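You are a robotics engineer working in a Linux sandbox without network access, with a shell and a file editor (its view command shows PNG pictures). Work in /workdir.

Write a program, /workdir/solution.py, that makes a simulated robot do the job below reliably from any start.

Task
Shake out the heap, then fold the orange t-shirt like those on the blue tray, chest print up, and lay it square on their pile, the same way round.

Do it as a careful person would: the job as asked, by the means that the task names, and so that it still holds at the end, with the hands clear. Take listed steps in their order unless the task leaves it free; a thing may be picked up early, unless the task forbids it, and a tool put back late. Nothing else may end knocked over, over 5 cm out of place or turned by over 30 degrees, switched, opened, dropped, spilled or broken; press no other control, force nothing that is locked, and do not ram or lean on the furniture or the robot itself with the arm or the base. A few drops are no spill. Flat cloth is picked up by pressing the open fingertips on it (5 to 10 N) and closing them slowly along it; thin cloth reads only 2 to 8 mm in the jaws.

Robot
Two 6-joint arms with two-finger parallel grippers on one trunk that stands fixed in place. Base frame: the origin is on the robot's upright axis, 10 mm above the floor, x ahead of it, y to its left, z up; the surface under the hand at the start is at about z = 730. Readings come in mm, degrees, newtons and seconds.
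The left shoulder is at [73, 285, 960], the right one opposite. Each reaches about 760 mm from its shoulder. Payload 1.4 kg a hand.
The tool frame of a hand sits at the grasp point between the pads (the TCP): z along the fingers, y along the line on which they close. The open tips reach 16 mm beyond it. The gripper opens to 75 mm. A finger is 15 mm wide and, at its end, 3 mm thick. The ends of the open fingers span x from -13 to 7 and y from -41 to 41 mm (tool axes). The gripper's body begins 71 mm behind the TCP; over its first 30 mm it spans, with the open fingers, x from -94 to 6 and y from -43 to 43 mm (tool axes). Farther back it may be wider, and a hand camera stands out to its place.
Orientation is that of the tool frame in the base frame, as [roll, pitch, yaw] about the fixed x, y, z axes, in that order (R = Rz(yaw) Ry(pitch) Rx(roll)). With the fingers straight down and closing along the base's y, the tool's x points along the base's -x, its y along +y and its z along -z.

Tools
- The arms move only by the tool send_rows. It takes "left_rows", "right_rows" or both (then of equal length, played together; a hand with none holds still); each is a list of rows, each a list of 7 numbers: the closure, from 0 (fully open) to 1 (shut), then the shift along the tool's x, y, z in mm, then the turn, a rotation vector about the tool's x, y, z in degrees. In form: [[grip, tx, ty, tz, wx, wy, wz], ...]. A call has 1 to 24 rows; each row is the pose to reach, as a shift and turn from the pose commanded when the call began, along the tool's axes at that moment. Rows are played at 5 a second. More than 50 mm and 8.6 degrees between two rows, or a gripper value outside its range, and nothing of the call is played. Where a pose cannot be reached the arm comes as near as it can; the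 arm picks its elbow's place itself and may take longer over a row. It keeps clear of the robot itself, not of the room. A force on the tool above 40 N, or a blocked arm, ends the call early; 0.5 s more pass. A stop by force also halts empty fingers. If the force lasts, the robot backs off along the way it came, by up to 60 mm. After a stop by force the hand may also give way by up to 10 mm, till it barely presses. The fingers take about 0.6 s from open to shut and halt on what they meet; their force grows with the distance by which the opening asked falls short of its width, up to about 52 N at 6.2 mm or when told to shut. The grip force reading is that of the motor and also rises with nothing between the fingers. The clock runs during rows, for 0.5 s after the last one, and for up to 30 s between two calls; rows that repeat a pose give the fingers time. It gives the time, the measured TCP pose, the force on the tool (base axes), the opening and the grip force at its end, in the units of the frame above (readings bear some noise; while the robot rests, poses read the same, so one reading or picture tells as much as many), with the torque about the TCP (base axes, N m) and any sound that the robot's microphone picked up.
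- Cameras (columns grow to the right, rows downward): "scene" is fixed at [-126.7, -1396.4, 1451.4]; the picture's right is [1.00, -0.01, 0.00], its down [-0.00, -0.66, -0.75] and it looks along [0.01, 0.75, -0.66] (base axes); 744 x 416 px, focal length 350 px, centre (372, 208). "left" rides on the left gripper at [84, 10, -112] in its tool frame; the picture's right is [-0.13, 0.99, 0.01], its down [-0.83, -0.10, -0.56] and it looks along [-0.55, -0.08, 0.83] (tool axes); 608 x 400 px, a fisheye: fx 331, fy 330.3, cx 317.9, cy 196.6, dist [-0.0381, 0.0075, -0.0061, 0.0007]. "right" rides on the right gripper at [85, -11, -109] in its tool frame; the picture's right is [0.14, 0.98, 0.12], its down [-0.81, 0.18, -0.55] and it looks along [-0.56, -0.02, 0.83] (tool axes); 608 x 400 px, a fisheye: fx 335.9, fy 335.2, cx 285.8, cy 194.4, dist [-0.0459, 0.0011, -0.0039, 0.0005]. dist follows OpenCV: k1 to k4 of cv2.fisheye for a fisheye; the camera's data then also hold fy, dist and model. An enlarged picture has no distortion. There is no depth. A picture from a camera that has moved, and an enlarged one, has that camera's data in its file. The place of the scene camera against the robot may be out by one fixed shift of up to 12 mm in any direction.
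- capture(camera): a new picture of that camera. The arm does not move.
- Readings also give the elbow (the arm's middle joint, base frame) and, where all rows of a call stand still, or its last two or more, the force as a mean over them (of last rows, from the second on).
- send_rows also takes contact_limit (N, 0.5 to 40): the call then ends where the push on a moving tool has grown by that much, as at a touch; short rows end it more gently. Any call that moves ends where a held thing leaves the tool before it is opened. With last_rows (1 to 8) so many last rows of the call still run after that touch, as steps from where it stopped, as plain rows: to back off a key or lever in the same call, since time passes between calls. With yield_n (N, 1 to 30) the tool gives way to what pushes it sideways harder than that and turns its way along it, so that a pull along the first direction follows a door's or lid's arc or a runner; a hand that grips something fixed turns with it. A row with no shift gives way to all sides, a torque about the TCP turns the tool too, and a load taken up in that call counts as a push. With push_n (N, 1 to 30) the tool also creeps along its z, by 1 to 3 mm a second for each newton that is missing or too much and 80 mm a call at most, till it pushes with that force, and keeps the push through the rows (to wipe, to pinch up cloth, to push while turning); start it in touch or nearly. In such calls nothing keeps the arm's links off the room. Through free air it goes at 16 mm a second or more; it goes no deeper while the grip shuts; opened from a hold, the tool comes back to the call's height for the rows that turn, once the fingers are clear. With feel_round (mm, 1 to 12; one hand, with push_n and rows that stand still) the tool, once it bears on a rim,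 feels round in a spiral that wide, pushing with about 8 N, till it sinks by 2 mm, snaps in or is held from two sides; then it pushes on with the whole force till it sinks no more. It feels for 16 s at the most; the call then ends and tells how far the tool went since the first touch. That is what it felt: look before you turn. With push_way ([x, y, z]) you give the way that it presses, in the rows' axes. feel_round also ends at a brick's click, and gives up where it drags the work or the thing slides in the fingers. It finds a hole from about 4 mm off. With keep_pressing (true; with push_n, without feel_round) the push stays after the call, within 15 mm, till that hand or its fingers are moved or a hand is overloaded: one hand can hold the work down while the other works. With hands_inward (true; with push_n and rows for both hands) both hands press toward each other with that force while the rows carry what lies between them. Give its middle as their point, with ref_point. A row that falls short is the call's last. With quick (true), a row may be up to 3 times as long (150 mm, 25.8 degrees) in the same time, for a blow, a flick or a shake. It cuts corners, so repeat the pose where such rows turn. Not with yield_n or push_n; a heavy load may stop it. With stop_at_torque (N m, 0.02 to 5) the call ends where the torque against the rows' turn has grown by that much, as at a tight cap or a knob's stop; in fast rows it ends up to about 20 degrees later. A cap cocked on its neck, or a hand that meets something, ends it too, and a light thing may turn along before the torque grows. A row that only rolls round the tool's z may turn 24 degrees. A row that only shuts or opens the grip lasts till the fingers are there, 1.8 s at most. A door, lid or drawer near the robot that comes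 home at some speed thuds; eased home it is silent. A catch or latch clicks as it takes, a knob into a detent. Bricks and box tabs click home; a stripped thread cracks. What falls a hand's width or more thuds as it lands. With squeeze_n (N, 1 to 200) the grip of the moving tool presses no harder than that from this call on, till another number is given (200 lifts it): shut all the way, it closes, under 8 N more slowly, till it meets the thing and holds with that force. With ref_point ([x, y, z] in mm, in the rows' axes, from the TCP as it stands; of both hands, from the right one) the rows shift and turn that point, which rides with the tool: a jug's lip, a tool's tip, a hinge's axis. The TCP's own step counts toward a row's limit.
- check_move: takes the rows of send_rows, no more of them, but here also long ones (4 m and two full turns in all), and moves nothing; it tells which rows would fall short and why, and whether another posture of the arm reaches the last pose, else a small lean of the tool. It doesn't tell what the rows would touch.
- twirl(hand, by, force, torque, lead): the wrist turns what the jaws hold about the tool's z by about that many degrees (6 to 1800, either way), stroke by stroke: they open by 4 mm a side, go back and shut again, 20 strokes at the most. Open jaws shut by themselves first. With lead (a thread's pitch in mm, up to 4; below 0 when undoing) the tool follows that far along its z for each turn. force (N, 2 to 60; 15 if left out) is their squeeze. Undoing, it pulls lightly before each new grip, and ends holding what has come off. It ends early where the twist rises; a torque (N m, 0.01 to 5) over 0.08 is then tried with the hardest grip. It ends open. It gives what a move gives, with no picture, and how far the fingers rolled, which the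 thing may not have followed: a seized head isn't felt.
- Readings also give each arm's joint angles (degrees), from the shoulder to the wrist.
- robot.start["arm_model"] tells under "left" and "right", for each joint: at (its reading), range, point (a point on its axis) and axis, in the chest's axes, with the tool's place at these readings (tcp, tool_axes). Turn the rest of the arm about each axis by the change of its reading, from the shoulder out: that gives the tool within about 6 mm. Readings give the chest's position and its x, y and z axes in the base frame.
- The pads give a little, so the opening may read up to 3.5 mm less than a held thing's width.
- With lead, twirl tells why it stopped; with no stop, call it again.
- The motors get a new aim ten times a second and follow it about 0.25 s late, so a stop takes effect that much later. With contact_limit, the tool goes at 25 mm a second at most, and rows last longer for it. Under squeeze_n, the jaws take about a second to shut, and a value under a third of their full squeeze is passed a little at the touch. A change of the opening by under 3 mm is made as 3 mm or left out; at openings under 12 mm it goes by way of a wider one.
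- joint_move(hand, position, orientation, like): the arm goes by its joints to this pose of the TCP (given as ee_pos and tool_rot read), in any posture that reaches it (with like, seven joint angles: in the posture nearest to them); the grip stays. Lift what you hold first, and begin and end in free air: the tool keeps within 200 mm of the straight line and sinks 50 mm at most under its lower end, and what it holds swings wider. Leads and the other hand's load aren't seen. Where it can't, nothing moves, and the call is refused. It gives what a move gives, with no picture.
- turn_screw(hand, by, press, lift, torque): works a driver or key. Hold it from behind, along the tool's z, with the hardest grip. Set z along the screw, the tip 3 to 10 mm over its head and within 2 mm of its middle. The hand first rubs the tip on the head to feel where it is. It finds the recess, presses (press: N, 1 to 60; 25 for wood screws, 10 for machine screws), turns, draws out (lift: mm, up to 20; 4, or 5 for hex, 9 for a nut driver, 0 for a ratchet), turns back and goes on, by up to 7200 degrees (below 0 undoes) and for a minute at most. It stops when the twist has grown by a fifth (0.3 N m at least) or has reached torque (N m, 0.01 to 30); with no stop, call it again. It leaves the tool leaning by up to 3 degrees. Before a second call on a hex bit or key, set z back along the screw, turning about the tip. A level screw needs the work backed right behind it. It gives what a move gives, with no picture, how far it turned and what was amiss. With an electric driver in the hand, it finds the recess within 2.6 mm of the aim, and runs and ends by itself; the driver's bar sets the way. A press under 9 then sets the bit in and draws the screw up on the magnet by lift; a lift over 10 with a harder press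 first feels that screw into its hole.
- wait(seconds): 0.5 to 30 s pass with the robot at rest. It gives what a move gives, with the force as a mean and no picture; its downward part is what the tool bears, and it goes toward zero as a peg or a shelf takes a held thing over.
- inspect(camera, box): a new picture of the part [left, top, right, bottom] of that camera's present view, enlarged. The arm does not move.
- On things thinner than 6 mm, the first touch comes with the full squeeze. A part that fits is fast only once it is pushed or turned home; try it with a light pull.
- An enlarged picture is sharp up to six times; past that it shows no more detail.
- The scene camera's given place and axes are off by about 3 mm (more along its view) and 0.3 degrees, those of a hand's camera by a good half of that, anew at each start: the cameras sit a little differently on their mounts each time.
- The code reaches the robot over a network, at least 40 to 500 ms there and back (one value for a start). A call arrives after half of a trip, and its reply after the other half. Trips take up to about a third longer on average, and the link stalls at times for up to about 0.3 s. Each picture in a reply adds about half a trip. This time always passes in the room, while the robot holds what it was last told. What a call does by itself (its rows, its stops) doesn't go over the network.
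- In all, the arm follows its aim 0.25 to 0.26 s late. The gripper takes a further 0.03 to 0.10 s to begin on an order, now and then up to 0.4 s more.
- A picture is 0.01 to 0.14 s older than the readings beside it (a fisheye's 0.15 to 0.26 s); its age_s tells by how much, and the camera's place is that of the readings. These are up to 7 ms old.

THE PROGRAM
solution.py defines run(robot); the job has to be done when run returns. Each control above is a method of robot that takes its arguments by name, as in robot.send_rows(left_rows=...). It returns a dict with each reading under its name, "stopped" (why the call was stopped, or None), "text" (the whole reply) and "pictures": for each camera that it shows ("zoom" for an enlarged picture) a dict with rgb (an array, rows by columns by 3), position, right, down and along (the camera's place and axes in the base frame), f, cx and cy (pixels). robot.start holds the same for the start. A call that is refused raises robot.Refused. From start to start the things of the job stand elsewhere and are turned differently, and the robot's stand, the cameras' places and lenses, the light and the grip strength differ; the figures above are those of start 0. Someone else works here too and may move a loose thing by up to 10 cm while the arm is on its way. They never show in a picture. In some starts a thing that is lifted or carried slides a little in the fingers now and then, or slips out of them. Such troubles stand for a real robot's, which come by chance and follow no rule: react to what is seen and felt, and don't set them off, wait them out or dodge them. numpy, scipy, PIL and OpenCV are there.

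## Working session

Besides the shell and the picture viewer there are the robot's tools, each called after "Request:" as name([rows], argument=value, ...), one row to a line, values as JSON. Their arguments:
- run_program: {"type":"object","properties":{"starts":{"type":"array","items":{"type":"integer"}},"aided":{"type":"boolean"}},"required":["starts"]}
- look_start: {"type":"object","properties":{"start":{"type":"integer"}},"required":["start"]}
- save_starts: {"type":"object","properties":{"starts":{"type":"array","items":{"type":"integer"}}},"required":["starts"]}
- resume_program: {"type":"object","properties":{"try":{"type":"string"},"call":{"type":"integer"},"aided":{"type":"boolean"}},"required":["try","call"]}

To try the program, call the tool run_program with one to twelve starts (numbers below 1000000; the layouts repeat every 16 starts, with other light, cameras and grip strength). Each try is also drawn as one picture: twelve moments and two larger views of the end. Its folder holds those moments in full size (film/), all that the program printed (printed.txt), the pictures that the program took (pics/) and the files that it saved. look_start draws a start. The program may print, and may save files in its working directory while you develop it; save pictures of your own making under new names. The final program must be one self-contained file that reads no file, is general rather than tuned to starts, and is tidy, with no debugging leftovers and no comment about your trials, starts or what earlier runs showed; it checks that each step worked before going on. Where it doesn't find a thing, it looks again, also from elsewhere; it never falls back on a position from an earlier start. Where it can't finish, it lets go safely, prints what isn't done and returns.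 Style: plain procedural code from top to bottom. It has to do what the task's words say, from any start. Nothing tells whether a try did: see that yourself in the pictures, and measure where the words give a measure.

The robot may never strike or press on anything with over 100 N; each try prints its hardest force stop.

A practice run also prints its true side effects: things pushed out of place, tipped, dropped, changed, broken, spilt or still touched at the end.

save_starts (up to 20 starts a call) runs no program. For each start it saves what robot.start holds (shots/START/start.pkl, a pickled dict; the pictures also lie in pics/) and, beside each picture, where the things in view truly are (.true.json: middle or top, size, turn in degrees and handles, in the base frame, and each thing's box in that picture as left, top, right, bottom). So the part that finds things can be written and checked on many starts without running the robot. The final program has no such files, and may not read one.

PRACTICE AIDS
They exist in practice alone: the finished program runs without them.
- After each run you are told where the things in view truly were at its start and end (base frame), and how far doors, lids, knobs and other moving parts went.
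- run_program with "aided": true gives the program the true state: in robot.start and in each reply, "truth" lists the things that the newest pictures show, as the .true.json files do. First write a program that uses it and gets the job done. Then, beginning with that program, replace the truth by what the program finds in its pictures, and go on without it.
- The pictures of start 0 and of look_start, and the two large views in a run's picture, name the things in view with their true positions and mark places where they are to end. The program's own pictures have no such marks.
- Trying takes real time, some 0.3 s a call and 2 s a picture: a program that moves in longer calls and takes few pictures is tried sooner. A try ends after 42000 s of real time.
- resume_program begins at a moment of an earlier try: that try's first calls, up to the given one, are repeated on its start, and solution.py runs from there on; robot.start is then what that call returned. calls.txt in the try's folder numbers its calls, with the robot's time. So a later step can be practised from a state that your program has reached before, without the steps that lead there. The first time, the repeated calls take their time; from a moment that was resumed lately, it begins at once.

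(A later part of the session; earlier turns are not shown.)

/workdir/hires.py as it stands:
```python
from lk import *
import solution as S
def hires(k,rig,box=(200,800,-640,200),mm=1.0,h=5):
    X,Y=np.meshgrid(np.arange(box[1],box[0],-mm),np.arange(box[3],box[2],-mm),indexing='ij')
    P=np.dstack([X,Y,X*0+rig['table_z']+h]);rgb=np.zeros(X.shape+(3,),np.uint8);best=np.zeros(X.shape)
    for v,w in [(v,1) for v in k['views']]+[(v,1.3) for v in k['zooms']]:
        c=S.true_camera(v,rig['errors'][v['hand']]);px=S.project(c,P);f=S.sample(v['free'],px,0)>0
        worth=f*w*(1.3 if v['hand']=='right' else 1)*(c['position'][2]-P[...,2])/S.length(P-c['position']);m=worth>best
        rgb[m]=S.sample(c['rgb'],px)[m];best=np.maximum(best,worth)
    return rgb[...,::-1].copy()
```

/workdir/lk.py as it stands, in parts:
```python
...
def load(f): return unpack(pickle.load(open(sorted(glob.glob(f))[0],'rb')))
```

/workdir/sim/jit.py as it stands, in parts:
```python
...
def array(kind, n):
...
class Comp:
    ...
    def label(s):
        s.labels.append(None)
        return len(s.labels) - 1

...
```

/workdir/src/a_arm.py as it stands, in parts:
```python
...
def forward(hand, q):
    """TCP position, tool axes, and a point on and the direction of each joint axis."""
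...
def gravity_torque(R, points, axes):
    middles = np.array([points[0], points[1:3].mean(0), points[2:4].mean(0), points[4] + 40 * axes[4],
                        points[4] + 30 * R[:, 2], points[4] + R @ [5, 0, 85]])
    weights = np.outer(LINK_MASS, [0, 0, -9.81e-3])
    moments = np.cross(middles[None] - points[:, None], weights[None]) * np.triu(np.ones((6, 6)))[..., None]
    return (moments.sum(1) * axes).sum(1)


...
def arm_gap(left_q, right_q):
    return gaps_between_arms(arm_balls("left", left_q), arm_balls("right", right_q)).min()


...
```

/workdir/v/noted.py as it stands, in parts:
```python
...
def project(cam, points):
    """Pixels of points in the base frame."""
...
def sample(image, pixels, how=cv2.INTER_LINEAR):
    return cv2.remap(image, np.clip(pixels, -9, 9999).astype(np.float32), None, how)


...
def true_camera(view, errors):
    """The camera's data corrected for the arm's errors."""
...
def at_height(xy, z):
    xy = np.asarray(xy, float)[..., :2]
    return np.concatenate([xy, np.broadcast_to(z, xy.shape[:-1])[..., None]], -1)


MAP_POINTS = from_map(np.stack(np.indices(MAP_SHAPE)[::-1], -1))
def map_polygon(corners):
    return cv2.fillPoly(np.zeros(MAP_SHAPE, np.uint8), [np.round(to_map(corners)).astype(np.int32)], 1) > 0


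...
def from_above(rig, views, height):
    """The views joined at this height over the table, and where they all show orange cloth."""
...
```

```bash
cd /workdir && cat src/g_main.py && cat src/d_find.py
```

```text
# ---------------------------------------------------------------- the job

MOST_STEPS, STEPS_FOR_A_NEW_START = 125, 30
# How much wider the folded shirt gets when its rounded sides are stroked flat.
SPREAD = 14.0


def is_neat(shape, size):
    """Whether a folded shirt has this length and width, straight sides and full corners."""
    note("NEAT", shape["pose"], round(shape["length"]), round(shape["width"]), round(shape["fill"], 3), shape["sides"][:, ::4].round().ravel())
    bulges = np.abs(shape["sides"]) - shape["width"] / 2
    return (abs(shape["length"] - size[0]) < 0.05 * size[0] and abs(shape["width"] - size[1]) < 19
            and -25 < bulges.min() and bulges.max() < 14 and shape["fill"] > 0.96)


def step_on_table(rig, views, sight, state):
    """Makes the next fold if the last step came out well, else shakes the shirt out. Returns the state that should follow."""
    wanted, width = rig["size"]
    if state == "folded":
        pose, _, _, flat = recognise(rig, sight)
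        far, crooked = far_fold(sight, pose)
        note("FAR", pose, flat, far, crooked, len(sight["print"]))
        if flat and len(sight["print"]) < 100 and np.abs(far - width / 2).max() < 18 and crooked < 14:
            rig["way"] = pose[2]
            fold_near_side(rig, sight, pose, width + 0.4 * (far.mean() - width / 2) - far)
            return "strip"
    if state == "strip":
        strip = measure(sight["shirt"], rig["way"])
        grips = near_side_grips(strip)
        if not is_neat(strip, (HEM[1] - 10, width - 5)):
            shake_with_both_hands(rig, grips, rig["way"], length(grips[0] - grips[1]), (1, 0), 700)
            return "spread"
        if grips[:, 0].max() > 407:
            pull_nearer(rig, strip)
            return "strip"
        fold_in_half(rig, strip, wanted)
        return "packet"
    if state == "packet" and is_neat(measure(sight["shirt"], rig["way"]), (wanted - 5, width + 3)):
        rig["pile"] = find_pile(rig, views)
        if pile_strain(rig, rig["tray"]) > 22 + 6 * rig["repeats"]:
            taken = table_coordinates(rig, sight["rim"])[:, 1].max() - rig["room"][2] + 20
            shift_tray(rig, lambda poses: pile_strain(rig, poses) + 3 * np.maximum(taken - free_length(rig, poses), 0))
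            return "packet"
        rig["bare"] = find_stack(rig, views, PILE_HEIGHT - 8)
        lay_on_pile(rig, measure(sight["shirt"], rig["way"]))
        return "laid"
    if state == "bunch" and free_length(rig) < 695 - 15 * rig["repeats"]:
        shift_tray(rig, lambda poses: np.maximum(725 - free_length(rig, poses), 0))
        return "bunch"
    return shake_again(rig, sight, state)


def shed_shirt(rig):
    """The shirt lies nowhere, so it may hang on a hand: unloads both over the table."""
    for hand in HANDS[::-1]:
        unload(rig, hand)
    raise Trouble("the loose shirt is neither on the table nor on the pile")


def step_on_pile(rig, views, state, steps_left):
    """Smooths the shirt on the pile, and takes it off again if it does not lie square. Returns the state that should follow."""
    stack = find_stack(rig, views, PILE_HEIGHT + 11)
    offset, error = judge_top_shirt(stack, rig["bare"], state == "smoothed")
    note("JUDGE", offset, error)
    if state != "smoothed" and error < 55:
        smooth(rig, offset)
        return "smoothed"
    square = error < 29 - 8 * steps_left / MOST_STEPS
    if square and pile_height(rig, views) < np.median(rig["bare_heights"]) + 9:
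        shed_shirt(rig)
    if square or steps_left < STEPS_FOR_A_NEW_START:
        return "done" if square else "askew"
    shake_with_one_hand(rig, placed(pile_pose(rig), [60, rig["size"][0] - 90])[0], PILE_HEIGHT + 2)
    return "bunch"


def next_step(rig, state, steps_left):
    """Looks at how things lie and makes one step. Returns the state that should follow."""
    views = look(rig)
    if "pile" not in rig:
        rig["pile"] = find_pile(rig, views)
        rig["size"] = rig["pile"]["length"], rig["pile"]["width"] - SPREAD
        note("PILE", rig["pile"]["pose"], rig["size"])
    sight = find_shirt(rig, views)
    if sight is None and rig["bare"] is not None:
        return step_on_pile(rig, views, state, steps_left)
    if sight is None or (sight["adrift"] and rig["misses"] < 2):
        shed_shirt(rig)
    rig["bare_heights"].append(pile_height(rig, views))
    return step_on_table(rig, views, sight, state)


def job(rig):
    """Goes from step to step till the shirt lies on the pile; returns the last state."""
    state = "heap"
    for steps_left in range(MOST_STEPS, 0, -1):
        try:
            before, state = state, next_step(rig, state, steps_left)
            rig.update(misses=0, repeats=rig["repeats"] + 1 if state == before else 0)
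        except Trouble as trouble:
            print("Trying again:", trouble)
            rig["misses"] += 1
            lifted = any(holds(rig, hand) and fingertips(rig, hand)[2] > rig["table_z"] + 40 for hand in HANDS)
            if (lifted or rig["misses"] > 1) and state not in ("laid", "smoothed"):
                state = "heap"
            let_go_safely(rig)
        if state in ("done", "askew") or rig["misses"] > 6:
            break
    return state


def run(robot):
    rig = {"robot": robot, "reply": robot.start, "misses": 0, "repeats": 0, "shakes": 0, "tray_home": None, "bare": None, "bare_heights": []}
    rig["aim"] = {hand: np.r_[read_joints(rig, hand), 1 - robot.start[hand + "_grip_width"] / 75] for hand in HANDS}
    try:
        hold_still(rig)
        survey(rig)
    except Trouble as trouble:
        print(f"Not done: the shirt is untouched, because {trouble}.")
        return
    state = job(rig)
    if not put_tray_back(rig):
        print("Not done: the tray is not back in its place.")
    if state == "done":
        print("The shirt is folded and lies on the pile.")
    elif state in ("laid", "smoothed", "askew"):
        print("Not done: the shirt is on the pile, but not smooth and square on it.")
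    else:
        print("Not done: the shirt is not folded and laid on the pile.")


# ---------------------------------------------------------------- recognising the shirt

# Half of the flat shirt's outline in mm, across from its middle and down from the collar's tips.
HALF_OUTLINE = np.array([[0, 19], [73, 0], [95, 19], [207, 60], [362, 165], [287, 292], [242, 277], [243, 420], [243, 680], [0, 680]], float)
HEM = HALF_OUTLINE[8]
COLLAR_OUTLINE = np.vstack([HALF_OUTLINE[2:0:-1] * [-1, 1], HALF_OUTLINE[:4]])
HEM_CORNER = HEM - [[0, 160], [0, 0], [160, 0]]
PRINT_MIDDLE, PRINT_SIZE = np.array([0.0, 193.0]), np.array([180.0, 62.0])
PILE_HEIGHT = 44.0
# Where the flat shirt is pinched; the places for folding the far side are measured from the fold.
SHOULDER_GRIP, SLEEVE_GRIP, HEM_GRIP = np.array([[200.0, 80.0], [335.0, 172.0], [224.0, 660.0]])
FAR_GRIPS = np.array([[12.0, 60.0], [20.0, 658.0]])
# How much each edge counts in placing the outline, for it where it shows, and against it where it lies beside the cloth.
EDGE_WEIGHTS = np.array([1, 2, 1, 0.3, 0.3, 0.5, 1, 1, 0.2])
EVIDENCE = np.array([0.8, 0.3, 1, 0.5, 0.5, 0.3, 1.2, 2, 1.2])
COUNTER_EVIDENCE = np.array([0.2, 0.1, 0.3, 0.1, 0.1, 0.1, 0.6, 0.8, 0.2])


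def outline_samples(corners):
    """Points every 10 mm along an outline, their outward normals, and the edges that they lie on."""
    steps = np.diff(corners, axis=0)
    counts = np.maximum(length(steps) // 10, 1).astype(int)
    edges = np.repeat(np.arange(len(steps)), counts)
    shares = np.concatenate([(np.arange(count) + 0.5) / count for count in counts])
    return corners[edges] + shares[:, None] * steps[edges], unit(steps[edges, ::-1] * [1, -1]), edges


SAMPLES, NORMALS, EDGES = outline_samples(HALF_OUTLINE)


def lookup(image, xy):
    pixels = np.clip(np.round(to_map(xy)).astype(int), 0, np.array(MAP_SHAPE[::-1]) - 1)
    return image[pixels[..., 1], pixels[..., 0]]


def distance_field(mask):
    """For each place its distance outside the mask in mm, and the direction away from the mask."""
    outside, inside = (cv2.distanceTransform(m.astype(np.uint8), cv2.DIST_L2, 0) for m in (~mask, mask))
    distance = cv2.GaussianBlur(outside - inside + mask - 0.5, (0, 0), 1.5) * MAP_MM
    return np.dstack([distance, unit(-np.dstack(np.gradient(distance)))])


def placed(pose, points):
    """Where points of the flat shirt lie. A pose is the collar's place, the heading to the hem, and the side (1 or -1)."""
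    pose, points = np.asarray(pose)[..., None, :], np.atleast_2d(points)
    return pose[..., :2] + points[..., 1:] * direction(pose[..., 2]) + points[..., :1] * direction(pose[..., 2] + 90 * pose[..., 3])


def unplaced(pose, xy):
    pose = np.asarray(pose)[..., None, :]
    return np.stack([((xy - pose[..., :2]) * direction(pose[..., 2] + angle * pose[..., 3])).sum(-1) for angle in (90, 0)], -1)


def tray_corners(rig, poses=None):
    return placed(rig["tray"] if poses is None else poses, np.array([[-1, -1], [1, -1], [1, 1], [-1, 1]]) * rig["room"][10:12] / 2)


def matches(field, poses, points, normals, tolerance):
    """How well each point of an outline lies on the silhouette (0 to 1), where it is, and the field there."""
    xy = placed(poses, points)
    there = lookup(field, xy)
    agreement = ((placed(poses, points + normals) - xy) * there[..., 1:]).sum(-1)
    return np.exp(-0.5 * (there[..., 0] / tolerance) ** 2) * np.clip((agreement - 0.55) / 0.3, 0, 1), xy, there


def refine(field, poses, points, normals, weights, tolerances, inertia=0.3):
    """Shifts and turns the poses till the outline lies on the silhouette."""
    poses = np.array(poses, float)
    for tolerance in tolerances:
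        match, xy, there = matches(field, poses, points, normals, tolerance)
        pivot = np.average(xy, -2, weights)
        arms = (xy - pivot[..., None, :]) / 150
        J = np.stack([there[..., 1], there[..., 2], arms[..., 0] * there[..., 2] - arms[..., 1] * there[..., 1]], -2)
        weighted = J * (match * weights)[..., None, :]
        step = -np.linalg.solve(weighted @ np.swapaxes(J, -1, -2) + inertia * np.eye(3), weighted @ there[..., :1])[..., 0]
        angle, lever = np.degrees(step[..., 2] / 150), poses[..., :2] - pivot
        poses[..., :2] = pivot + step[..., :2] + length(lever)[..., None] * direction(heading(lever) + angle)
        poses[..., 2] += angle
    return poses


def outside_print(points):
    return length(np.maximum(np.abs(points - PRINT_MIDDLE) - PRINT_SIZE / 2, 0))


def find_side(rig, sight):
    """Fits one side of the flat shirt to the silhouette, trying each of its corners as that of the hem.
    Returns the best pose and how much speaks for it."""
    rim, field, top = sight["rim"], sight["field"].copy(), grow(map_polygon(rig["table"]), -6)
    field[~top, 1:] = 0
    cover = lookup(ndimage.gaussian_filter(sight["shirt"] * 1.0, 12), rim)
    corners = rim[(cover == ndimage.minimum_filter1d(cover, 9, mode="wrap")) & (cover < max(0.42, cover.min() + 0.01))]
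    poses = [[*corner - placed([0, 0, way, side], HEM)[0], way, side]
             for corner in corners for side in (1, -1) for way in range(45 - 90 * side, 316 - 90 * side, 6)]
    poses = refine(field, poses, SAMPLES, NORMALS, EDGE_WEIGHTS[EDGES], (25, 20, 15, 12, 10, 8, 8))
    match, xy, there = matches(field, poses, SAMPLES, NORMALS, 14)
    members = np.eye(len(EDGE_WEIGHTS))[EDGES] / np.bincount(EDGES)
    shown = np.where(lookup(top, xy), match, 0.6 * (there[..., 0] < 70)) @ members @ EVIDENCE
    astray = np.clip(np.abs(there[..., 0]) / 80 - 0.25, 0, 1) @ members @ COUNTER_EVIDENCE
    best = np.argmax(shown - astray + 0.1 * poses[:, 3])
    return poses[best], shown[best]


def find_part(sight, pose, corners):
    """The pose near this one that suits a part of the outline best, and how well that part shows (0 to 1)."""
    points, normals, _ = outline_samples(corners)
    poses = [np.r_[place, pose[2:]] for place in placed(pose, np.mgrid[-48:49:12, -20:21:20].reshape(2, -1).T)]
    poses = refine(sight["field"], poses, points, normals, np.ones(len(points)), (20, 14, 10, 8, 6, 6))
    shown = matches(sight["field"], poses, points, normals, 7)[0].mean(-1)
    return poses[np.argmax(shown)], shown.max()


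def side_lines(mask, pose, stations):
    """How far across the cloth begins and ends between these stations along the shirt."""
    across, down = unplaced(pose, MAP_POINTS[mask]).T
    return np.array(ndimage.extrema(across, np.digitize(down, stations), range(1, len(stations)))[:2])


def recognise(rig, sight):
    """The spread shirt's pose, the pose by its near hem corner alone, how much speaks for them, and whether it lies flat:
    along the table with its collar to the right, and with its near side and sleeve spread out."""
    pose, evidence = find_side(rig, sight)
    (collar, collar_shown), (hem, hem_shown) = (find_part(sight, pose, part) for part in (COLLAR_OUTLINE, HEM_CORNER))
    flat = pose[3] > 0 and min(collar_shown, hem_shown) > 0.65
    if flat:
        diagonal = placed(hem, HEM)[0] - collar[:2]
        pose = np.r_[collar[:2], heading(diagonal) - heading(HEM[::-1]), 1]
        sleeve, _, *side = side_lines(sight["shirt"], pose, [100, 250, *range(320, 560, 20)])[1] - HEM[0]
        room = table_coordinates(rig, placed(pose, [HEM[0], 170]))[0, 0]
        flat = (abs(wrap(pose[2] - 90)) < 25 and abs(wrap(collar[2] - pose[2])) < 9 and abs(length(diagonal) - length(HEM)) < 55
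                and sleeve > min(55, room - 15) and -55 < min(side) and max(side) < 30)
    return pose, hem, evidence, flat


def locate_tray(rig, views):
    """Brings the tray's pose up to date, by the place where its outline has blue inside and none outside."""
    rgb = from_above(rig, views, rig["room"][12])[0]
    blueness = np.log(cv2.blur(rgb, (2, 2)) + 6.0) @ [-0.6, -0.4, 1.0]
    region = grow(map_polygon(tray_corners(rig)), 120) & map_polygon(rig["table"]) & rgb.any(-1) & (orangeness(rgb) < 0.1)
    blue = np.interp(blueness, np.percentile(blueness[region], [60, 95]), [-1, 1]) * (orangeness(rgb) < 0.1) * rgb.any(-1)
    points, normals, _ = outline_samples(unplaced(rig["tray"], tray_corners(rig))[[0, 1, 2, 3, 0]])
    for step, count in ((10.0, 12), (3.0, 5), (1.0, 4)):
        field, steps = ndimage.gaussian_filter(blue, max(step / 4, 1)), np.arange(-count, count + 1) * step
        poses = rig["tray"] + np.stack(np.meshgrid(steps, steps, steps / 3.5, 0), -1).reshape(-1, 4)
        inner, outer = (lookup(field, placed(poses, points + out * (1 + 0.8 * step) * normals)) for out in (-1, 1))
        rig["tray"] = poses[np.argmax((inner - outer).sum(-1))]


def find_print(rgb, mask):
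    """The points of the dark blue print on orange cloth."""
    tint, red = (cv2.GaussianBlur(layer, (0, 0), 0.7) for layer in (orangeness(rgb), rgb[..., 0] * 1.0))
    return MAP_POINTS[grow(mask & rgb.any(-1), -10) & (tint < 0.62 * np.median(tint[mask])) & (red < np.median(red[mask]))]


def find_shirt(rig, views):
    """The silhouette of the shirt on the table, the part of it that can be pinched, its rim and its print; or None.
    It is "adrift" where the views disagree, as they do when it hangs on a hand."""
    rgb, cloth = from_above(rig, views, 7.0)
    table, tray = map_polygon(rig["table"]), map_polygon(tray_corners(rig))
    shirt = largest_blob(grow(grow(cloth & ~grow(tray, -4) & grow(table, 15), -4), 4))
    free = grow(shirt, -8 * min(rig["misses"], 3)) & grow(table, -5) & ~grow(tray, 5)
    if (free & ~grow(tray, 45)).sum() < 200:
        return None
    rim = from_map(max(cv2.findContours(shirt.astype(np.uint8), cv2.RETR_EXTERNAL, cv2.CHAIN_APPROX_NONE)[0], key=len)[::5, 0])
    adrift = (orangeness(rgb) > 0.2)[table & ~grow(tray, 40)].sum() > 1.4 * shirt.sum()
    return {"shirt": shirt, "free": free, "field": distance_field(shirt), "rim": rim, "print": find_print(rgb, shirt), "adrift": adrift}


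def measure(mask, way):
    """The pose of a folded shirt whose collar points against the heading way, its size, and its two sides every 10 mm."""
    points = MAP_POINTS[mask]
    pose = np.r_[points.mean(0), way, 1]
    for _ in range(4):
        top, bottom = np.percentile(unplaced(pose, points)[:, 1], [0.05, 99.5])
        stations = np.arange(top + 65, max(bottom - 25, top + 120), 10)
        sides = side_lines(mask, pose, stations)
        slope, middle = np.polyfit(stations[1:] - 5 - top, sides.mean(0), 1)
        pose = np.r_[placed(pose, [middle, top])[0], pose[2] + np.degrees(slope), 1]
    width = np.median(sides[1] - sides[0])
    return {"pose": pose, "length": bottom - top, "width": width, "sides": sides, "fill": len(points) * MAP_MM ** 2 / (bottom - top - 20) / max(width, 1)}


def find_pile(rig, views):
    """The pile's size and pose, and the tray's pose; the collar is at the end that is less square."""
    cloth = from_above(rig, views, PILE_HEIGHT - 2)[1] & from_above(rig, views, 20.0)[1]
    mask = largest_blob(grow(grow(cloth & map_polygon(tray_corners(rig)), -4), 4))
    if mask.sum() < 5000:
        raise Trouble("the pile on the tray is not in sight")
    way = rig["tray"][2]
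    down = MAP_POINTS[mask] @ direction(way)
    pile = measure(mask, way if (down < down.min() + 25).sum() < (down > down.max() - 25).sum() else way + 180)
    return {**pile, "tray": rig["tray"]}


def pile_pose(rig):
    """The pose of the pile, which goes along with the tray."""
    pose, tray = rig["pile"]["pose"], rig["pile"]["tray"]
    return np.r_[placed(rig["tray"], unplaced(tray, pose[:2]))[0], pose[2] + rig["tray"][2] - tray[2], 1]


def pile_height(rig, views):
    """The height over the table at which the views of the print on top of the pile agree best."""
    heights = np.arange(15, 110, 2.0)
    patch = placed(pile_pose(rig), PRINT_MIDDLE + np.mgrid[-100:101:2, -60:61:2].reshape(2, -1).T)
    points = at_height([patch] * len(heights), rig["table_z"] + heights[:, None])
    details = []
    for view in views:
        tint = orangeness(view["cam"]["rgb"])
        cloth = cv2.erode(view["free"] * (cv2.blur(tint, (15, 15)) > 0.12), np.ones((13, 13)))
        details.append(sample((tint - cv2.GaussianBlur(tint, (0, 0), 3)) * cloth, project(true_camera(view, rig["errors"][view["hand"]]), points)))
    return heights[np.argmax(sum((a * b).sum(1) for a, b in itertools.combinations(details, 2)))]


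def find_stack(rig, views, height):
    """What lies on the tray, in the view from straight above it: how far out its four edges are, and its print."""
    rgb, cloth = from_above(rig, views[4:5], height)
    stack = largest_blob(grow(grow(cloth & grow(map_polygon(tray_corners(rig)), 100), -2), 2))
    if stack.sum() < 5000:
        raise Trouble("the pile on the tray is not in sight")
    points, letters = (unplaced(pile_pose(rig), xy) for xy in (MAP_POINTS[stack], find_print(rgb, stack)))
    return {"edges": np.array([-points.min(0), points.max(0)]), "print": letters}


def judge_top_shirt(stack, bare, smoothed):
    """How far the top shirt's collar lies beside the pile's, going by its print, and a measure in mm of how far it is from lying square."""
    if len(stack["print"]) <= 0.6 * len(bare["print"]):
        return 0.0, np.inf
    overhangs = stack["edges"] - bare["edges"]
    shift = stack["print"].mean(0) - bare["print"].mean(0)
    slant = np.polyfit(*stack["print"].T, 1)[0] - np.polyfit(*bare["print"].T, 1)[0]
    lopsided = shift[0] - (overhangs[1, 0] - overhangs[0, 0]) / 2
    offset = 300 * slant + 0.35 * shift[0] - 11 * smoothed
    note("SQUARE", overhangs.T.ravel(), shift, np.degrees(slant).round(1), len(stack["print"]), len(bare["print"]))
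    return offset, max(1.3 * overhangs.max(), *overhangs.sum(0), 0.8 * abs(offset), 0.85 * abs(lopsided), abs(shift[1]))


def spot_on_shirt(sight, pose, point):
    """Where a point of the flat shirt lies, going by the outline round it."""
    weights = np.exp(-(length(SAMPLES - point) / 130) ** 2)
    return placed(refine(sight["field"], pose, SAMPLES, NORMALS, weights, (20, 14, 10, 8), inertia=1.0), point)[0]


def shows_print(sight, pose):
    return (outside_print(unplaced(pose, sight["print"])) < 25).sum() > max(120, 0.6 * len(sight["print"]))


def tip_spot(sight, score):
    """A spot just inside the cloth's point of highest score, and the heading in which that tip points."""
    points = MAP_POINTS[sight["free"]]
    tip = points[np.argmax(score[sight["free"]])]
    out = unit(tip - points[length(points - tip) < 80].mean(0))
    return np.r_[tip - 27 * out, heading(out)]


def out_of_reach(rig, hand, xy):
    return np.maximum(reach(rig, hand, xy) - 676, 0)


def spot_near(rig, sight, hand, xy):
    """The nearest spot that lies well on the cloth and on the table, and that this hand reaches."""
    spots = MAP_POINTS[sight["free"]]
    outside = np.maximum(lookup(sight["field"], spots)[:, 0] + 15, lookup(distance_field(map_polygon(rig["table"])), spots)[:, 0] + 18)
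    return spots[np.argmin(length(spots - xy[:2]) + 12 * out_of_reach(rig, hand, spots) + 5 * np.maximum(outside, 0))]


def end_spot(rig, sight, hand, way):
    """A spot at the cloth's end toward this heading, and the heading in which that end points."""
    spot = tip_spot(sight, MAP_POINTS @ direction(way))
    return np.r_[spot_near(rig, sight, hand, spot), spot[2]]


def sharpest_tip(rig, sight):
    """A spot at the narrowest tip that the right hand reaches."""
    score = -ndimage.gaussian_filter(sight["shirt"] * 1.0, 20) - out_of_reach(rig, "right", MAP_POINTS) / 20
    return spot_near(rig, sight, "right", tip_spot(sight, score))
```

```bash
cd /workdir && ls runs | tail -30 | tr '\n' ' '; for d in runs/044_start*; do echo $d $(wc -l < $d/calls.txt) $(tail -1 $d/calls.txt | cut -c1-60) $(stat -c %y $d/calls.txt | cut -c12-19) $(ls -t $d/pics/*.png | tail -1 | xargs stat -c %y | cut -c12-19); done; for d in runs/043_start8[25] runs/035_start*; do echo $d $(wc -l < $d/calls.txt) $(tail -1 $d/calls.txt | cut -c1-40) $(stat -c %y $d/calls.txt | cut -c6-19); done; nproc
```

```text
037_start68 038_start68 039_start68 040_start68 041_start68 042_start68 043_start80 043_start81 043_start82 043_start83 043_start84 043_start85 043_start86 043_start87 043_start88 043_start89 043_start90 043_start91 044_start100 044_start102 044_start104 044_start106 044_start92 044_start93 044_start94 044_start95 044_start96 044_start97 044_start98 044_start99 runs/044_start100 265 265 440.0 s capture 00:00:00 00:00:00
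runs/044_start102 305 305 559.6 s capture 00:00:00 00:00:00
runs/044_start104 1439 1439 2503.6 s capture 00:00:00 00:00:00
runs/044_start106 742 742 1395.6 s capture 00:00:00 00:00:00
runs/044_start92 570 570 1007.6 s capture 00:00:00 00:00:00
runs/044_start93 608 608 1016.1 s capture 00:00:00 00:00:00
runs/044_start94 2103 2103 3659.5 s send_rows 00:00:00 00:00:00
runs/044_start95 1048 1048 1985.5 s capture 00:00:00 00:00:00
runs/044_start96 893 893 1649.1 s capture 00:00:00 00:00:00
runs/044_start97 804 804 1730.9 s capture 00:00:00 00:00:00
runs/044_start98 283 283 457.1 s capture 00:00:00 00:00:00
runs/044_start99 1008 1008 1683.7 s capture 00:00:00 00:00:00
runs/043_start82 299 299 434.1 s inspect 01-01 00:00:00
runs/043_start85 351 351 539.7 s inspect 01-01 00:00:00
runs/035_start68 1077 1077 2022.8 s inspect 01-01 00:00:00
runs/035_start69 443 443 669.9 s inspect 01-01 00:00:00
runs/035_start70 338 338 533.6 s inspect 01-01 00:00:00
runs/035_start71 263 263 409.0 s inspect 01-01 00:00:00
runs/035_start72 1657 1657 2864.1 s inspect 01-01 00:00:00
runs/035_start73 300 300 537.2 s inspect 01-01 00:00:00
runs/035_start74 420 420 748.7 s inspect 01-01 00:00:00
runs/035_start75 412 412 661.4 s inspect 01-01 00:00:00
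runs/035_start76 318 318 501.6 s inspect 01-01 00:00:00
runs/035_start77 282 282 428.1 s capture 01-01 00:00:00
runs/035_start78 592 592 1044.3 s inspect 01-01 00:00:00
runs/035_start79 317 317 472.1 s inspect 01-01 00:00:00
2
```

```bash
cd /workdir && export OMP_NUM_THREADS=1 && cat t10.py | head -20; cat b.sh tidy.sh; cat src/dev.py | sed -n 1,119p; cat src/dev3.py; grep -n "STATE strip" runs/044_start94/log.txt | head -3; grep -A2 "STATE strip" runs/044_start94/log.txt | head -6
```

```text
import sys,re
from hires import *
import importlib.util
sp=importlib.util.spec_from_file_location('sol','/workdir/solution.py');M=importlib.util.module_from_spec(sp);sp.loader.exec_module(M)
M.note=lambda*a:0;M.set_down=lambda*a,**k:0;PL=[]
M.pinch=lambda rig,plan,**k:PL.append(plan)
def get(d,i):
    rig=load(f'runs/{d}/k00_rig.pkl');k=load(f'runs/{d}/k{i:02d}_look.pkl');rig['tray']=k['tray'];rig['pile']=M.find_pile(rig,k['views']);rig['size']=rig['pile']['length'],rig['pile']['width']-4
    return rig,k
if __name__=='__main__':
  for d,i,st,rows in (('030_start21',7,'folded',range(1,6)),('030_start19',13,'packet',range(21,31))):
    rig,k=get(d,i);M.step_on_table(rig,k['views'],M.find_shirt(rig,k['views']),st);p=PL[-1];print(rig['errors']['right'][:6],rig['errors']['right'][13:16])
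    for r in rows:
        q=M.motor_joints(rig,'right',p['path'][r,1],M.attitude(*p['angles'][r,1]));P,R=M.forward('right',q)[:2];c=P+M.HAND_CORNERS@R.T
        print(r,q.round(),p['angles'][r,1].round(),P.round(),c[:,[0,2]].round().ravel())
#!/bin/bash
cd /workdir; ./build.sh src/a_arm.py src/b_see.py src/c_hand.py src/d_find.py src/e_unfold.py src/f_fold.py src/dev.py src/g_main.py src/dev2.py src/dev3.py
#!/bin/bash
cd /workdir; cat src/a_arm.py src/b_see.py src/c_hand.py src/d_find.py src/e_unfold.py src/f_fold.py src/g_main.py | grep -v '^ *note(' > ${1:-solution.py}; python3 -m py_compile ${1:-solution.py}


import pickle, time, os, traceback
np.set_printoptions(precision=1, suppress=True, linewidth=200)
LOG = []


def note(*a):
    with open("log.txt", "a") as f:
        print(*a, file=f)


def pack(o):
    if isinstance(o, dict):
        return {k: 0 if k == "field" else (("png", cv2.imencode(".png", v.astype(np.uint8))[1], v.dtype) if k in ("rgb", "free", "shirt", "cloth") else pack(v)) for k, v in o.items() if k not in ("robot", "log", "bare")}
    if isinstance(o, list):
        return [pack(v) for v in o]
    return o


def keep(tag, o):
    pickle.dump(pack(o), open(f"k{len(LOG):02d}_{tag}.pkl", "wb"))
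    LOG.append(tag)


class Spy:
    def __init__(s, robot):
        s.r, s.start, s.Refused, s.truth, s.t0, s.clock = robot, robot.start, robot.Refused, {}, time.time(), robot.start.get("clock", 0)
        s.calls = 0

    def __getattr__(s, name):
        def call(**kw):
            t = time.time()
            r = getattr(s.r, name)(**kw)
            seen = set()
            s.calls += 1
            for thing in r.get("truth") or []:
                n = thing["name"] + ("2" if thing["name"] in seen else "")
                seen.add(n)
                s.truth[n] = thing
            if name in ("send_rows", "wait"):
                n = max([len(kw.get(h + "_rows", [])) for h in HANDS])
                note(f"[{r['clock']:.1f} +{r['clock'] - s.clock:.1f} w{time.time() - t:.0f}/{time.time() - s.t0:.0f}] {name} n{n} {'Q' if kw.get('quick') else ''}", r["stopped"] or "",
                     *[f"{h[0]}: {np.array(r[h + '_ee_pos'])} F{np.array(r[h + '_ft_force'])} g{r[h + '_grip_width']}/{r[h + '_grasp_force']}" for h in HANDS if h + "_rows" in kw or name == "wait"])
                extra = [l for l in r["text"].splitlines() if not l.startswith(("left_", "right_", "clock", "chest", "truth")) and "joints allow" not in l]
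                if extra:
                    note("    TEXT", " | ".join(extra)[:600])
                s.clock = r["clock"]
            return r
        return call


plain_look = look


def look(rig):
    views = plain_look(rig)
    side = scene_zoom(rig, (*rig["tray"][:2], 780), 300) if NOW[0] in ("laid", "smoothed") else scene_zoom(rig, (480, -30, 760), 600)
    keep("look", dict(views=views, zooms=[], side=side, tray=rig["tray"], truth=dict(rig["robot"].truth)))
    note("LOOK", len(LOG) - 1)
    note("TRAY", rig["tray"], "calls", rig["robot"].calls, "HEIGHT", "pile" in rig and pile_height(rig, views))
    return views


ZOOMS, NOW = {"smoothed": ["left"]}, ["heap"]
T0, LIMIT = time.time(), 95


def out_of_time():
    return time.time() - T0 > LIMIT * 60 or os.path.exists("/workdir/ctl/stop")


def scene_zoom(rig, at, radius):
    cam = SCENE[0]
    (u, v), r = project(cam, np.array(at, float)), radius * cam["f"] / length(np.array(at) - cam["position"])
    h, w = cam["rgb"].shape[:2]
    try:
        return rig["robot"].inspect(camera="scene", box=[int(max(u - r, 0)), int(max(v - r * 0.7, 0)), int(min(u + r, w)), int(min(v + r * 0.7, h))])["pictures"]["zoom"]
    except Exception as e:
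        note("zoom", e)


def snap(rig, tag, cams=()):
    tips = np.array([fingertips(rig, h) for h in HANDS])
    pics = [scene_zoom(rig, tips.mean(0) - [0, 0, (tips[:, 2].mean() - rig["table_z"]) / 2], 450)] + [rig["robot"].capture(camera=c)["pictures"][c] for c in cams]
    keep("snap_" + tag, dict(pics=pics, truth=dict(rig["robot"].truth), tips=tips))
    note("SNAP", len(LOG) - 1, tag, tips.ravel())


SCENE = []
SNAPS = {"lay_on_pile": (-6,), "fold_in_half": (-6,)}
plain_plan_carry, plain_set_down = plan_carry, set_down


def caller():
    return [f.name for f in traceback.extract_stack() if f.name not in ("<lambda>", "carry", "plan_carry", "set_down", "caller")][-1]


def plan_carry(rig, *a, **k):
    try:
        p = plain_plan_carry(rig, *a, **k)
    except Trouble as e:
        v = e.__traceback__.tb_next.tb_frame.f_locals
        m = margins(rig, v["hands"], v["path"], v["angles"])
        note("NOPLAN", caller(), v["room"].round(), m.argmin(-1), v["path"][4].ravel(), v["angles"][4].ravel())
        raise
    room = margins(rig, p["hands"], p["path"], p["angles"])
    if len(p["path"]) > 11:
        note("PLAN", caller(), len(p["path"]), room.min().round(), *np.unravel_index(room.argmin(), room.shape), p["path"][4].ravel(), p["angles"][4].ravel(), p["path"][-5].ravel(), p["angles"][-5].ravel())
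    return p


def set_down(rig, plan, first=5, *a, **k):
    for stop in SNAPS.get(caller(), ()):
        stop %= len(plan["path"])
        follow(rig, plan, slice(first, stop))
        snap(rig, caller(), HANDS)
        first = stop
    plain_set_down(rig, plan, first, *a, **k)
REDO = True
SNAPS = {}
LIMIT = 265
81:STATE strip
129:STATE strip
134:STATE strip
STATE strip
LOOK 18
TRAY [522.4 361.1  -7.2   1. ] calls 371 w0/0
--
STATE strip
LOOK 28
```

```bash
cd /workdir && export OMP_NUM_THREADS=1 && cat > t43.py <<'E'
from t10 import *
import pickle
G=pickle.load(open('v/cov.pkl','rb'))
T=[]
for d in ('runs/044_start94','runs/044_start98'):
    rig=load(d+'/k00_rig.pkl');k=load(d+('/k29_look.pkl' if '94' in d else '/k05_look.pkl'))
    row=[cv2.resize(M.from_above(rig,[v],7.0)[0],None,fx=.4,fy=.4,interpolation=cv2.INTER_AREA) for v in k['views']]
    rgb,c=M.from_above(rig,k['views'],7.0)
    row+=[cv2.resize(x,None,fx=.4,fy=.4,interpolation=cv2.INTER_AREA) for x in (rgb,np.dstack([c*np.uint8(255)]*3))]
    T+=[np.hstack(row[0::2]),np.hstack(row[1::2])]
cv2.imwrite('v/c.jpg',np.vstack(T)[...,::-1])
for d,rig,V in G:
    P=M.at_height(M.MAP_POINTS,rig['table_z']+7)
    c=sum(M.sample(v['free'],M.project(M.true_camera(v,rig['errors'][v['hand']]),P),0)>0 for v in V);B=(c==0)&M.map_polygon(rig['table'])
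    if B.sum():
        L,n=M.ndimage.label(B);print(d,[(int((L==i).sum()),*M.MAP_POINTS[L==i].mean(0).round().astype(int).tolist()) for i in range(1,n+1) if (L==i).sum()>3])
E
python t43.py
```

```text
runs/033_start30 [(174, 473, -624)]
runs/033_start32 [(31, 990, 447), (159, 738, -4), (320, 650, 264), (593, 518, 664)]
runs/034_start50 [(115, 518, 642)]
runs/034_start67 [(24, 526, 639)]
runs/035_start77 []
runs/035_start78 [(95, 496, -629)]
runs/043_start80 [(802, 491, 657)]
runs/043_start82 [(6, 683, 283), (192, 598, -263), (170, 528, 645)]
runs/043_start86 [(349, 987, 512)]
runs/044_start102 [(255, 587, -243)]
runs/044_start94 [(1863, 1029, 495), (287, 676, 279), (2364, 615, -236), (27, 508, -632)]
runs/044_start95 []
runs/044_start96 [(11, 739, -3), (250, 530, 669)]
```

View /workdir/v/c.jpg

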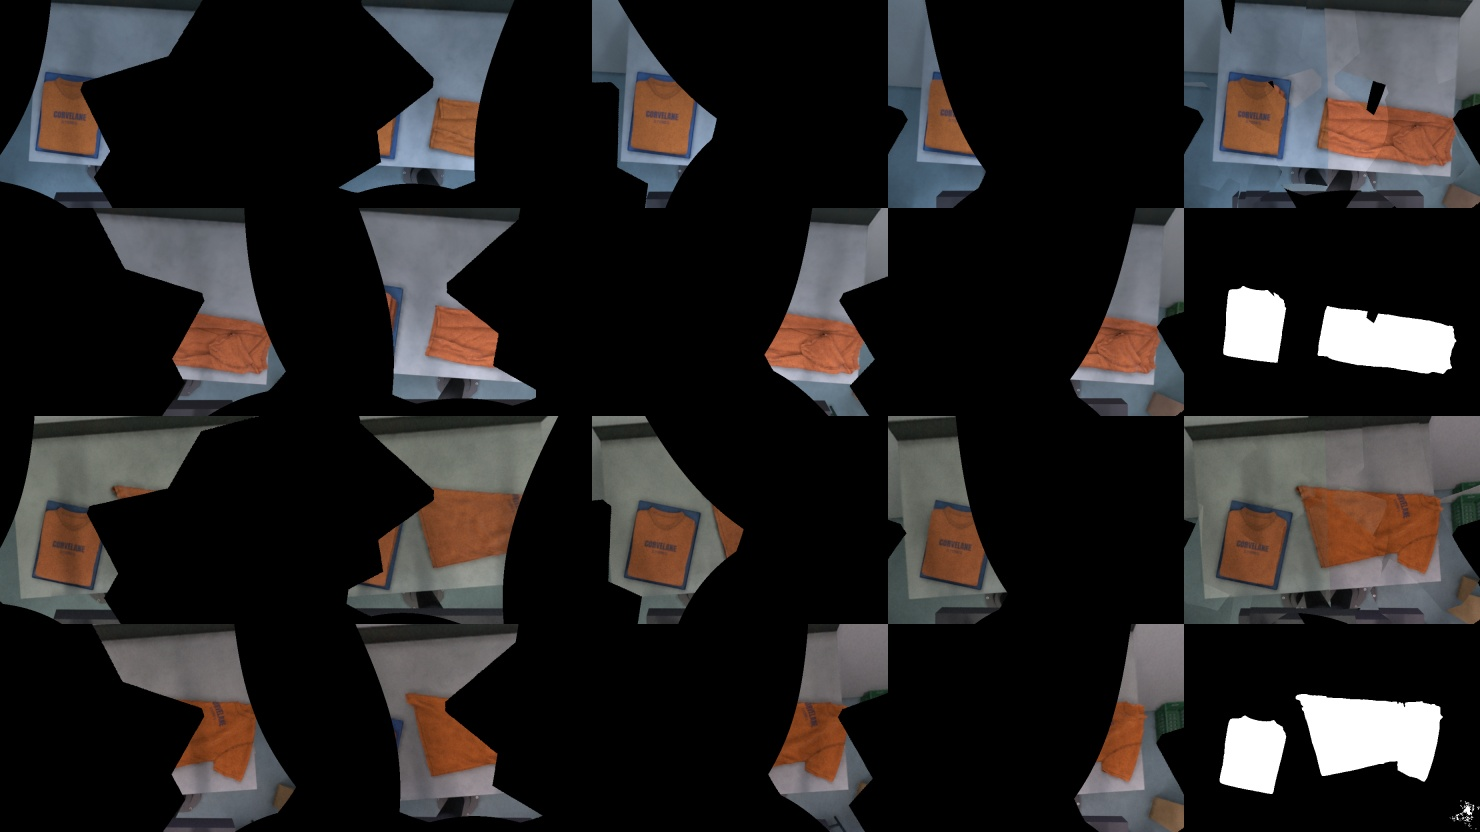

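```bash
cd /workdir && export OMP_NUM_THREADS=1 && cat > t44.py <<'E'
from t10 import *
import pickle,itertools
G=pickle.load(open('v/cov.pkl','rb'))
np.set_printoptions(precision=1,suppress=True,linewidth=200)
g=np.mgrid[500:761:26,-20:321:34].reshape(2,-1).T*1.0
def marg(rig,v,q):
    h=v['hand'];q=q*(M.MIRROR if h=='left' else 1);w={**v,'q':q,'torque':M.gravity_torque(*M.forward(h,q)[1:])}
    c=M.true_camera(w,rig['errors'][h]);P=M.at_height(g*[1,1 if h=='left' else -1],rig['table_z']+(40 if h=='left' else 7))
    return M.sample(v['D'],M.project(c,P)[None],0)[0]
S=[(rig,V[:2]) for d,rig,V in G if d[-2:] in('94','82','02','32','96','98','80','30')]
for rig,V in S:
    for v in V:v['D']=cv2.distanceTransform(v['free'],cv2.DIST_L2,5)
R=[]
for a,(b,c),p,d,e in itertools.product((-25,-15,0,15),((25,42),(10,55),(-5,70),(-15,80)),(86,70),(-30,-15,0,15,30,42),(0,30,60,95,112)):
    q=np.array([a,b,c,p,d,e],float)
    m=np.array([marg(rig,v,q) for rig,V in S for v in V])
    R.append(((m>3).mean(1).min(),(m>3).mean(),m.min(),q,M.arm_gap(np.r_[q*M.MIRROR,1],np.r_[q,1]),M.forward('right',q)[0]))
R.sort(key=lambda r:-(r[0]+r[1]+r[2]/100))
for r in R[:16]:print(*[np.round(x,2) for x in r])
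for q in M.OVERVIEW:print(q,M.arm_gap(np.r_[q*M.MIRROR,1],np.r_[q,1]),M.forward('right',q)[0])
E
time python t44.py; grep -n "def go" -A16 src/a_arm.py; grep -n "def margins" -A22 src/a_arm.py; grep -n "^LIMITS\|^RANGE" src/a_arm.py
```

```text
1.0 1.0 22.97 [ 15. -15.  80.  70.  30.  60.] 187.57 [ 293.8 -116.9 1216.7]
1.0 1.0 17.0 [  0. -15.  80.  70.  42.  60.] 275.11 [ 314.2 -160.3 1235.7]
1.0 1.0 15.38 [  0. -15.  80.  86.  42.  30.] 297.58 [ 263.4 -172.3 1194.5]
1.0 1.0 13.0 [15. -5. 70. 70. 30. 60.] 164.11 [ 337.6 -105.2 1224.7]
1.0 1.0 9.8 [15. -5. 70. 86. 30. 30.] 218.67 [ 285.1 -133.8 1181.3]
1.0 1.0 5.0 [ 0. -5. 70. 86. 42. 30.] 297.58 [ 308.7 -172.3 1202.5]
0.99 1.0 3.0 [ 0. -5. 70. 70. 42. 60.] 275.11 [ 359.5 -160.3 1243.7]
0.99 1.0 0.0 [  0. -15.  80.  86. -15.   0.] 426.0 [ 283.3 -343.  1146.2]
0.99 1.0 0.0 [ 15. -15.  80.  86. -30.   0.] 396.99 [ 289.4 -324.6 1160.8]
0.99 1.0 0.0 [-25.  10.  55.  70.  42. 112.] 467.44 [ 477.4 -338.3 1269.3]
0.99 1.0 0.0 [15. 10. 55. 86. 30. 30.] 183.03 [ 351.6 -116.  1178.3]
0.98 1.0 0.0 [-25.  25.  42.  70.  42. 112.] 502.11 [ 538.4 -366.7 1237.1]
0.98 1.0 0.0 [-15.  25.  42.  70.  42.  95.] 486.39 [ 533.  -277.6 1229.9]
0.98 1.0 0.0 [ 15. -15.  80.  86.  30.  30.] 242.13 [ 241.3 -145.5 1173.3]
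0.98 1.0 0.0 [  0. -15.  80.  86.  30.  30.] 347.03 [ 275.1 -197.7 1173.3]
0.97 0.99 0.0 [-15.  10.  55.  70.  42.  95.] 451.38 [ 468.2 -260.3 1261.8]
[ 15.  25.  42.  86. -30. -95.] 301.5942367054218 [ 502.9 -306.9 1177.4]
[ 0. 25. 42. 86. 42. 95.] 267.12211367436976 [ 473.3 -156.  1202.2]
[-15.  25.  42.  86.  10.  95.] 486.39135486968746 [ 505.2 -344.4 1147. ]
[-15.  -5.  70.  86.   0.  95.] 415.7380829320525 [ 374.2 -338.5 1172.6]
265:def go(rig, goals, rest=0):
266-    """Moves the joints straight to their goals (six angles and a closure for each hand)."""
267-    plans = {hand: joint_path(hand, rig["aim"][hand], np.asarray(goal, float)) for hand, goal in goals.items()}
268-    play(rig, {hand: plan + plan[-1:] * rest for hand, plan in plans.items()})
269-
270-
271-def plan_attitudes(rig, hands, path, wish, firmness, stiffness):
272-    """Yaw, tilt and side along a path that keep all margins, change smoothly and stay near the wish; and their cost."""
273-    count = 3 * len(hands)
274-    steps = np.kron(np.diff(np.eye(len(path)), axis=0), np.eye(count))
275-    twists = np.kron(np.eye(len(path))[5:-4] - np.eye(len(path))[4], np.diag([stiffness, stiffness, 0] * len(hands)))
276-    smooth, pull = 0.03 * steps.T @ steps, np.diag(firmness.ravel() ** 2) + twists.T @ twists
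277-    nudges = np.eye(count + 1, count, -1).reshape(count + 1, 1, -1, 3) * 0.3
278-    angles, outward = wish.copy(), path - [FOOT[hand] for hand in hands]
279-    leans = np.arange(0.0, 140, 5)
280-    wrists = np.stack([-outward[..., 2], length(outward[..., :2])], -1)[..., None, :] - (WRIST + FINGER) * direction(leans)
281-    needed = leans[np.argmin(np.maximum(length(wrists), 510), -1)][..., None]
173:def margins(rig, hands, tips, angles):
174-    """Along a path, the distances to the joints' limits (degrees), and to the end of the reach, the table and the robot itself (mm)."""
175-    found, balls = [], []
176-    for i, hand in enumerate(hands):
177-        tip, R = tips[..., i, :], attitude(*np.moveaxis(angles[..., i, :], -1, 0))
178-        q = true_joints(rig, hand, tip, R)
179-        q[..., 5] = np.unwrap(q[..., 5], period=360)
180-        balls.append(arm_balls(hand, q))
181-        bend = q[..., 2:3] - FORE_BEND
182-        slack = UPPER + FORE - np.sqrt(UPPER ** 2 + FORE ** 2 + 2 * UPPER * FORE * np.cos(np.radians(bend)))
183-        q = q - rig["errors"][hand][:6]
184-        x, y, z = np.moveaxis(tip[..., None] + R @ (HAND_CORNERS - TIP).T, -2, 0)
185-        found += [np.where(bend > 0, slack, bend) - 2, np.delete(q - Q_MIN, 2, -1), Q_MAX - q, z - rig["table_z"] - 5,
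186-                  np.max([x - TRUNK[0], np.abs(y) - TRUNK[1], z - TRUNK[2]], 0)]
187-        x, y, z = np.moveaxis(balls[-1], -1, 0)
188-        found += [(np.max([x - HEAD[0], np.abs(y) - HEAD[1], HEAD[2] - z], 0) - BALL_RADII) / 2,
189-                  (np.max([x - TRUNK[0], np.abs(y) - TRUNK[1], z - TRUNK[2]], 0) - BALL_RADII)[..., 3:] / 2]
190-    if len(hands) == 2:
191-        found.append(gaps_between_arms(*balls) / 5)
192-    return np.concatenate(found, -1)
193-
194-
195-# ---------------------------------------------------------------- moving
real	0m4.338s
user	0m4.222s
sys	0m0.100s
```

Request:
save_starts(starts=[101,103,105,107,108,109,110,111,112,113,114,115])

```text
shots/101: start.pkl, pics/000_scene.true.json, pics/000_right.true.json, pics/000_left.true.json
shots/103: start.pkl, pics/000_scene.true.json, pics/000_right.true.json, pics/000_left.true.json
shots/105: start.pkl, pics/000_scene.true.json, pics/000_right.true.json, pics/000_left.true.json
shots/107: start.pkl, pics/000_scene.true.json, pics/000_right.true.json, pics/000_left.true.json
shots/108: start.pkl, pics/000_scene.true.json, pics/000_right.true.json, pics/000_left.true.json
shots/109: start.pkl, pics/000_scene.true.json, pics/000_right.true.json, pics/000_left.true.json
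shots/110: start.pkl, pics/000_scene.true.json, pics/000_right.true.json, pics/000_left.true.json
shots/111: start.pkl, pics/000_scene.true.json, pics/000_right.true.json, pics/000_left.true.json
shots/112: start.pkl, pics/000_scene.true.json, pics/000_right.true.json, pics/000_left.true.json
shots/113: start.pkl, pics/000_scene.true.json, pics/000_right.true.json, pics/000_left.true.json
shots/114: start.pkl, pics/000_scene.true.json, pics/000_right.true.json, pics/000_left.true.json
shots/115: start.pkl, pics/000_scene.true.json, pics/000_right.true.json, pics/000_left.true.json
```

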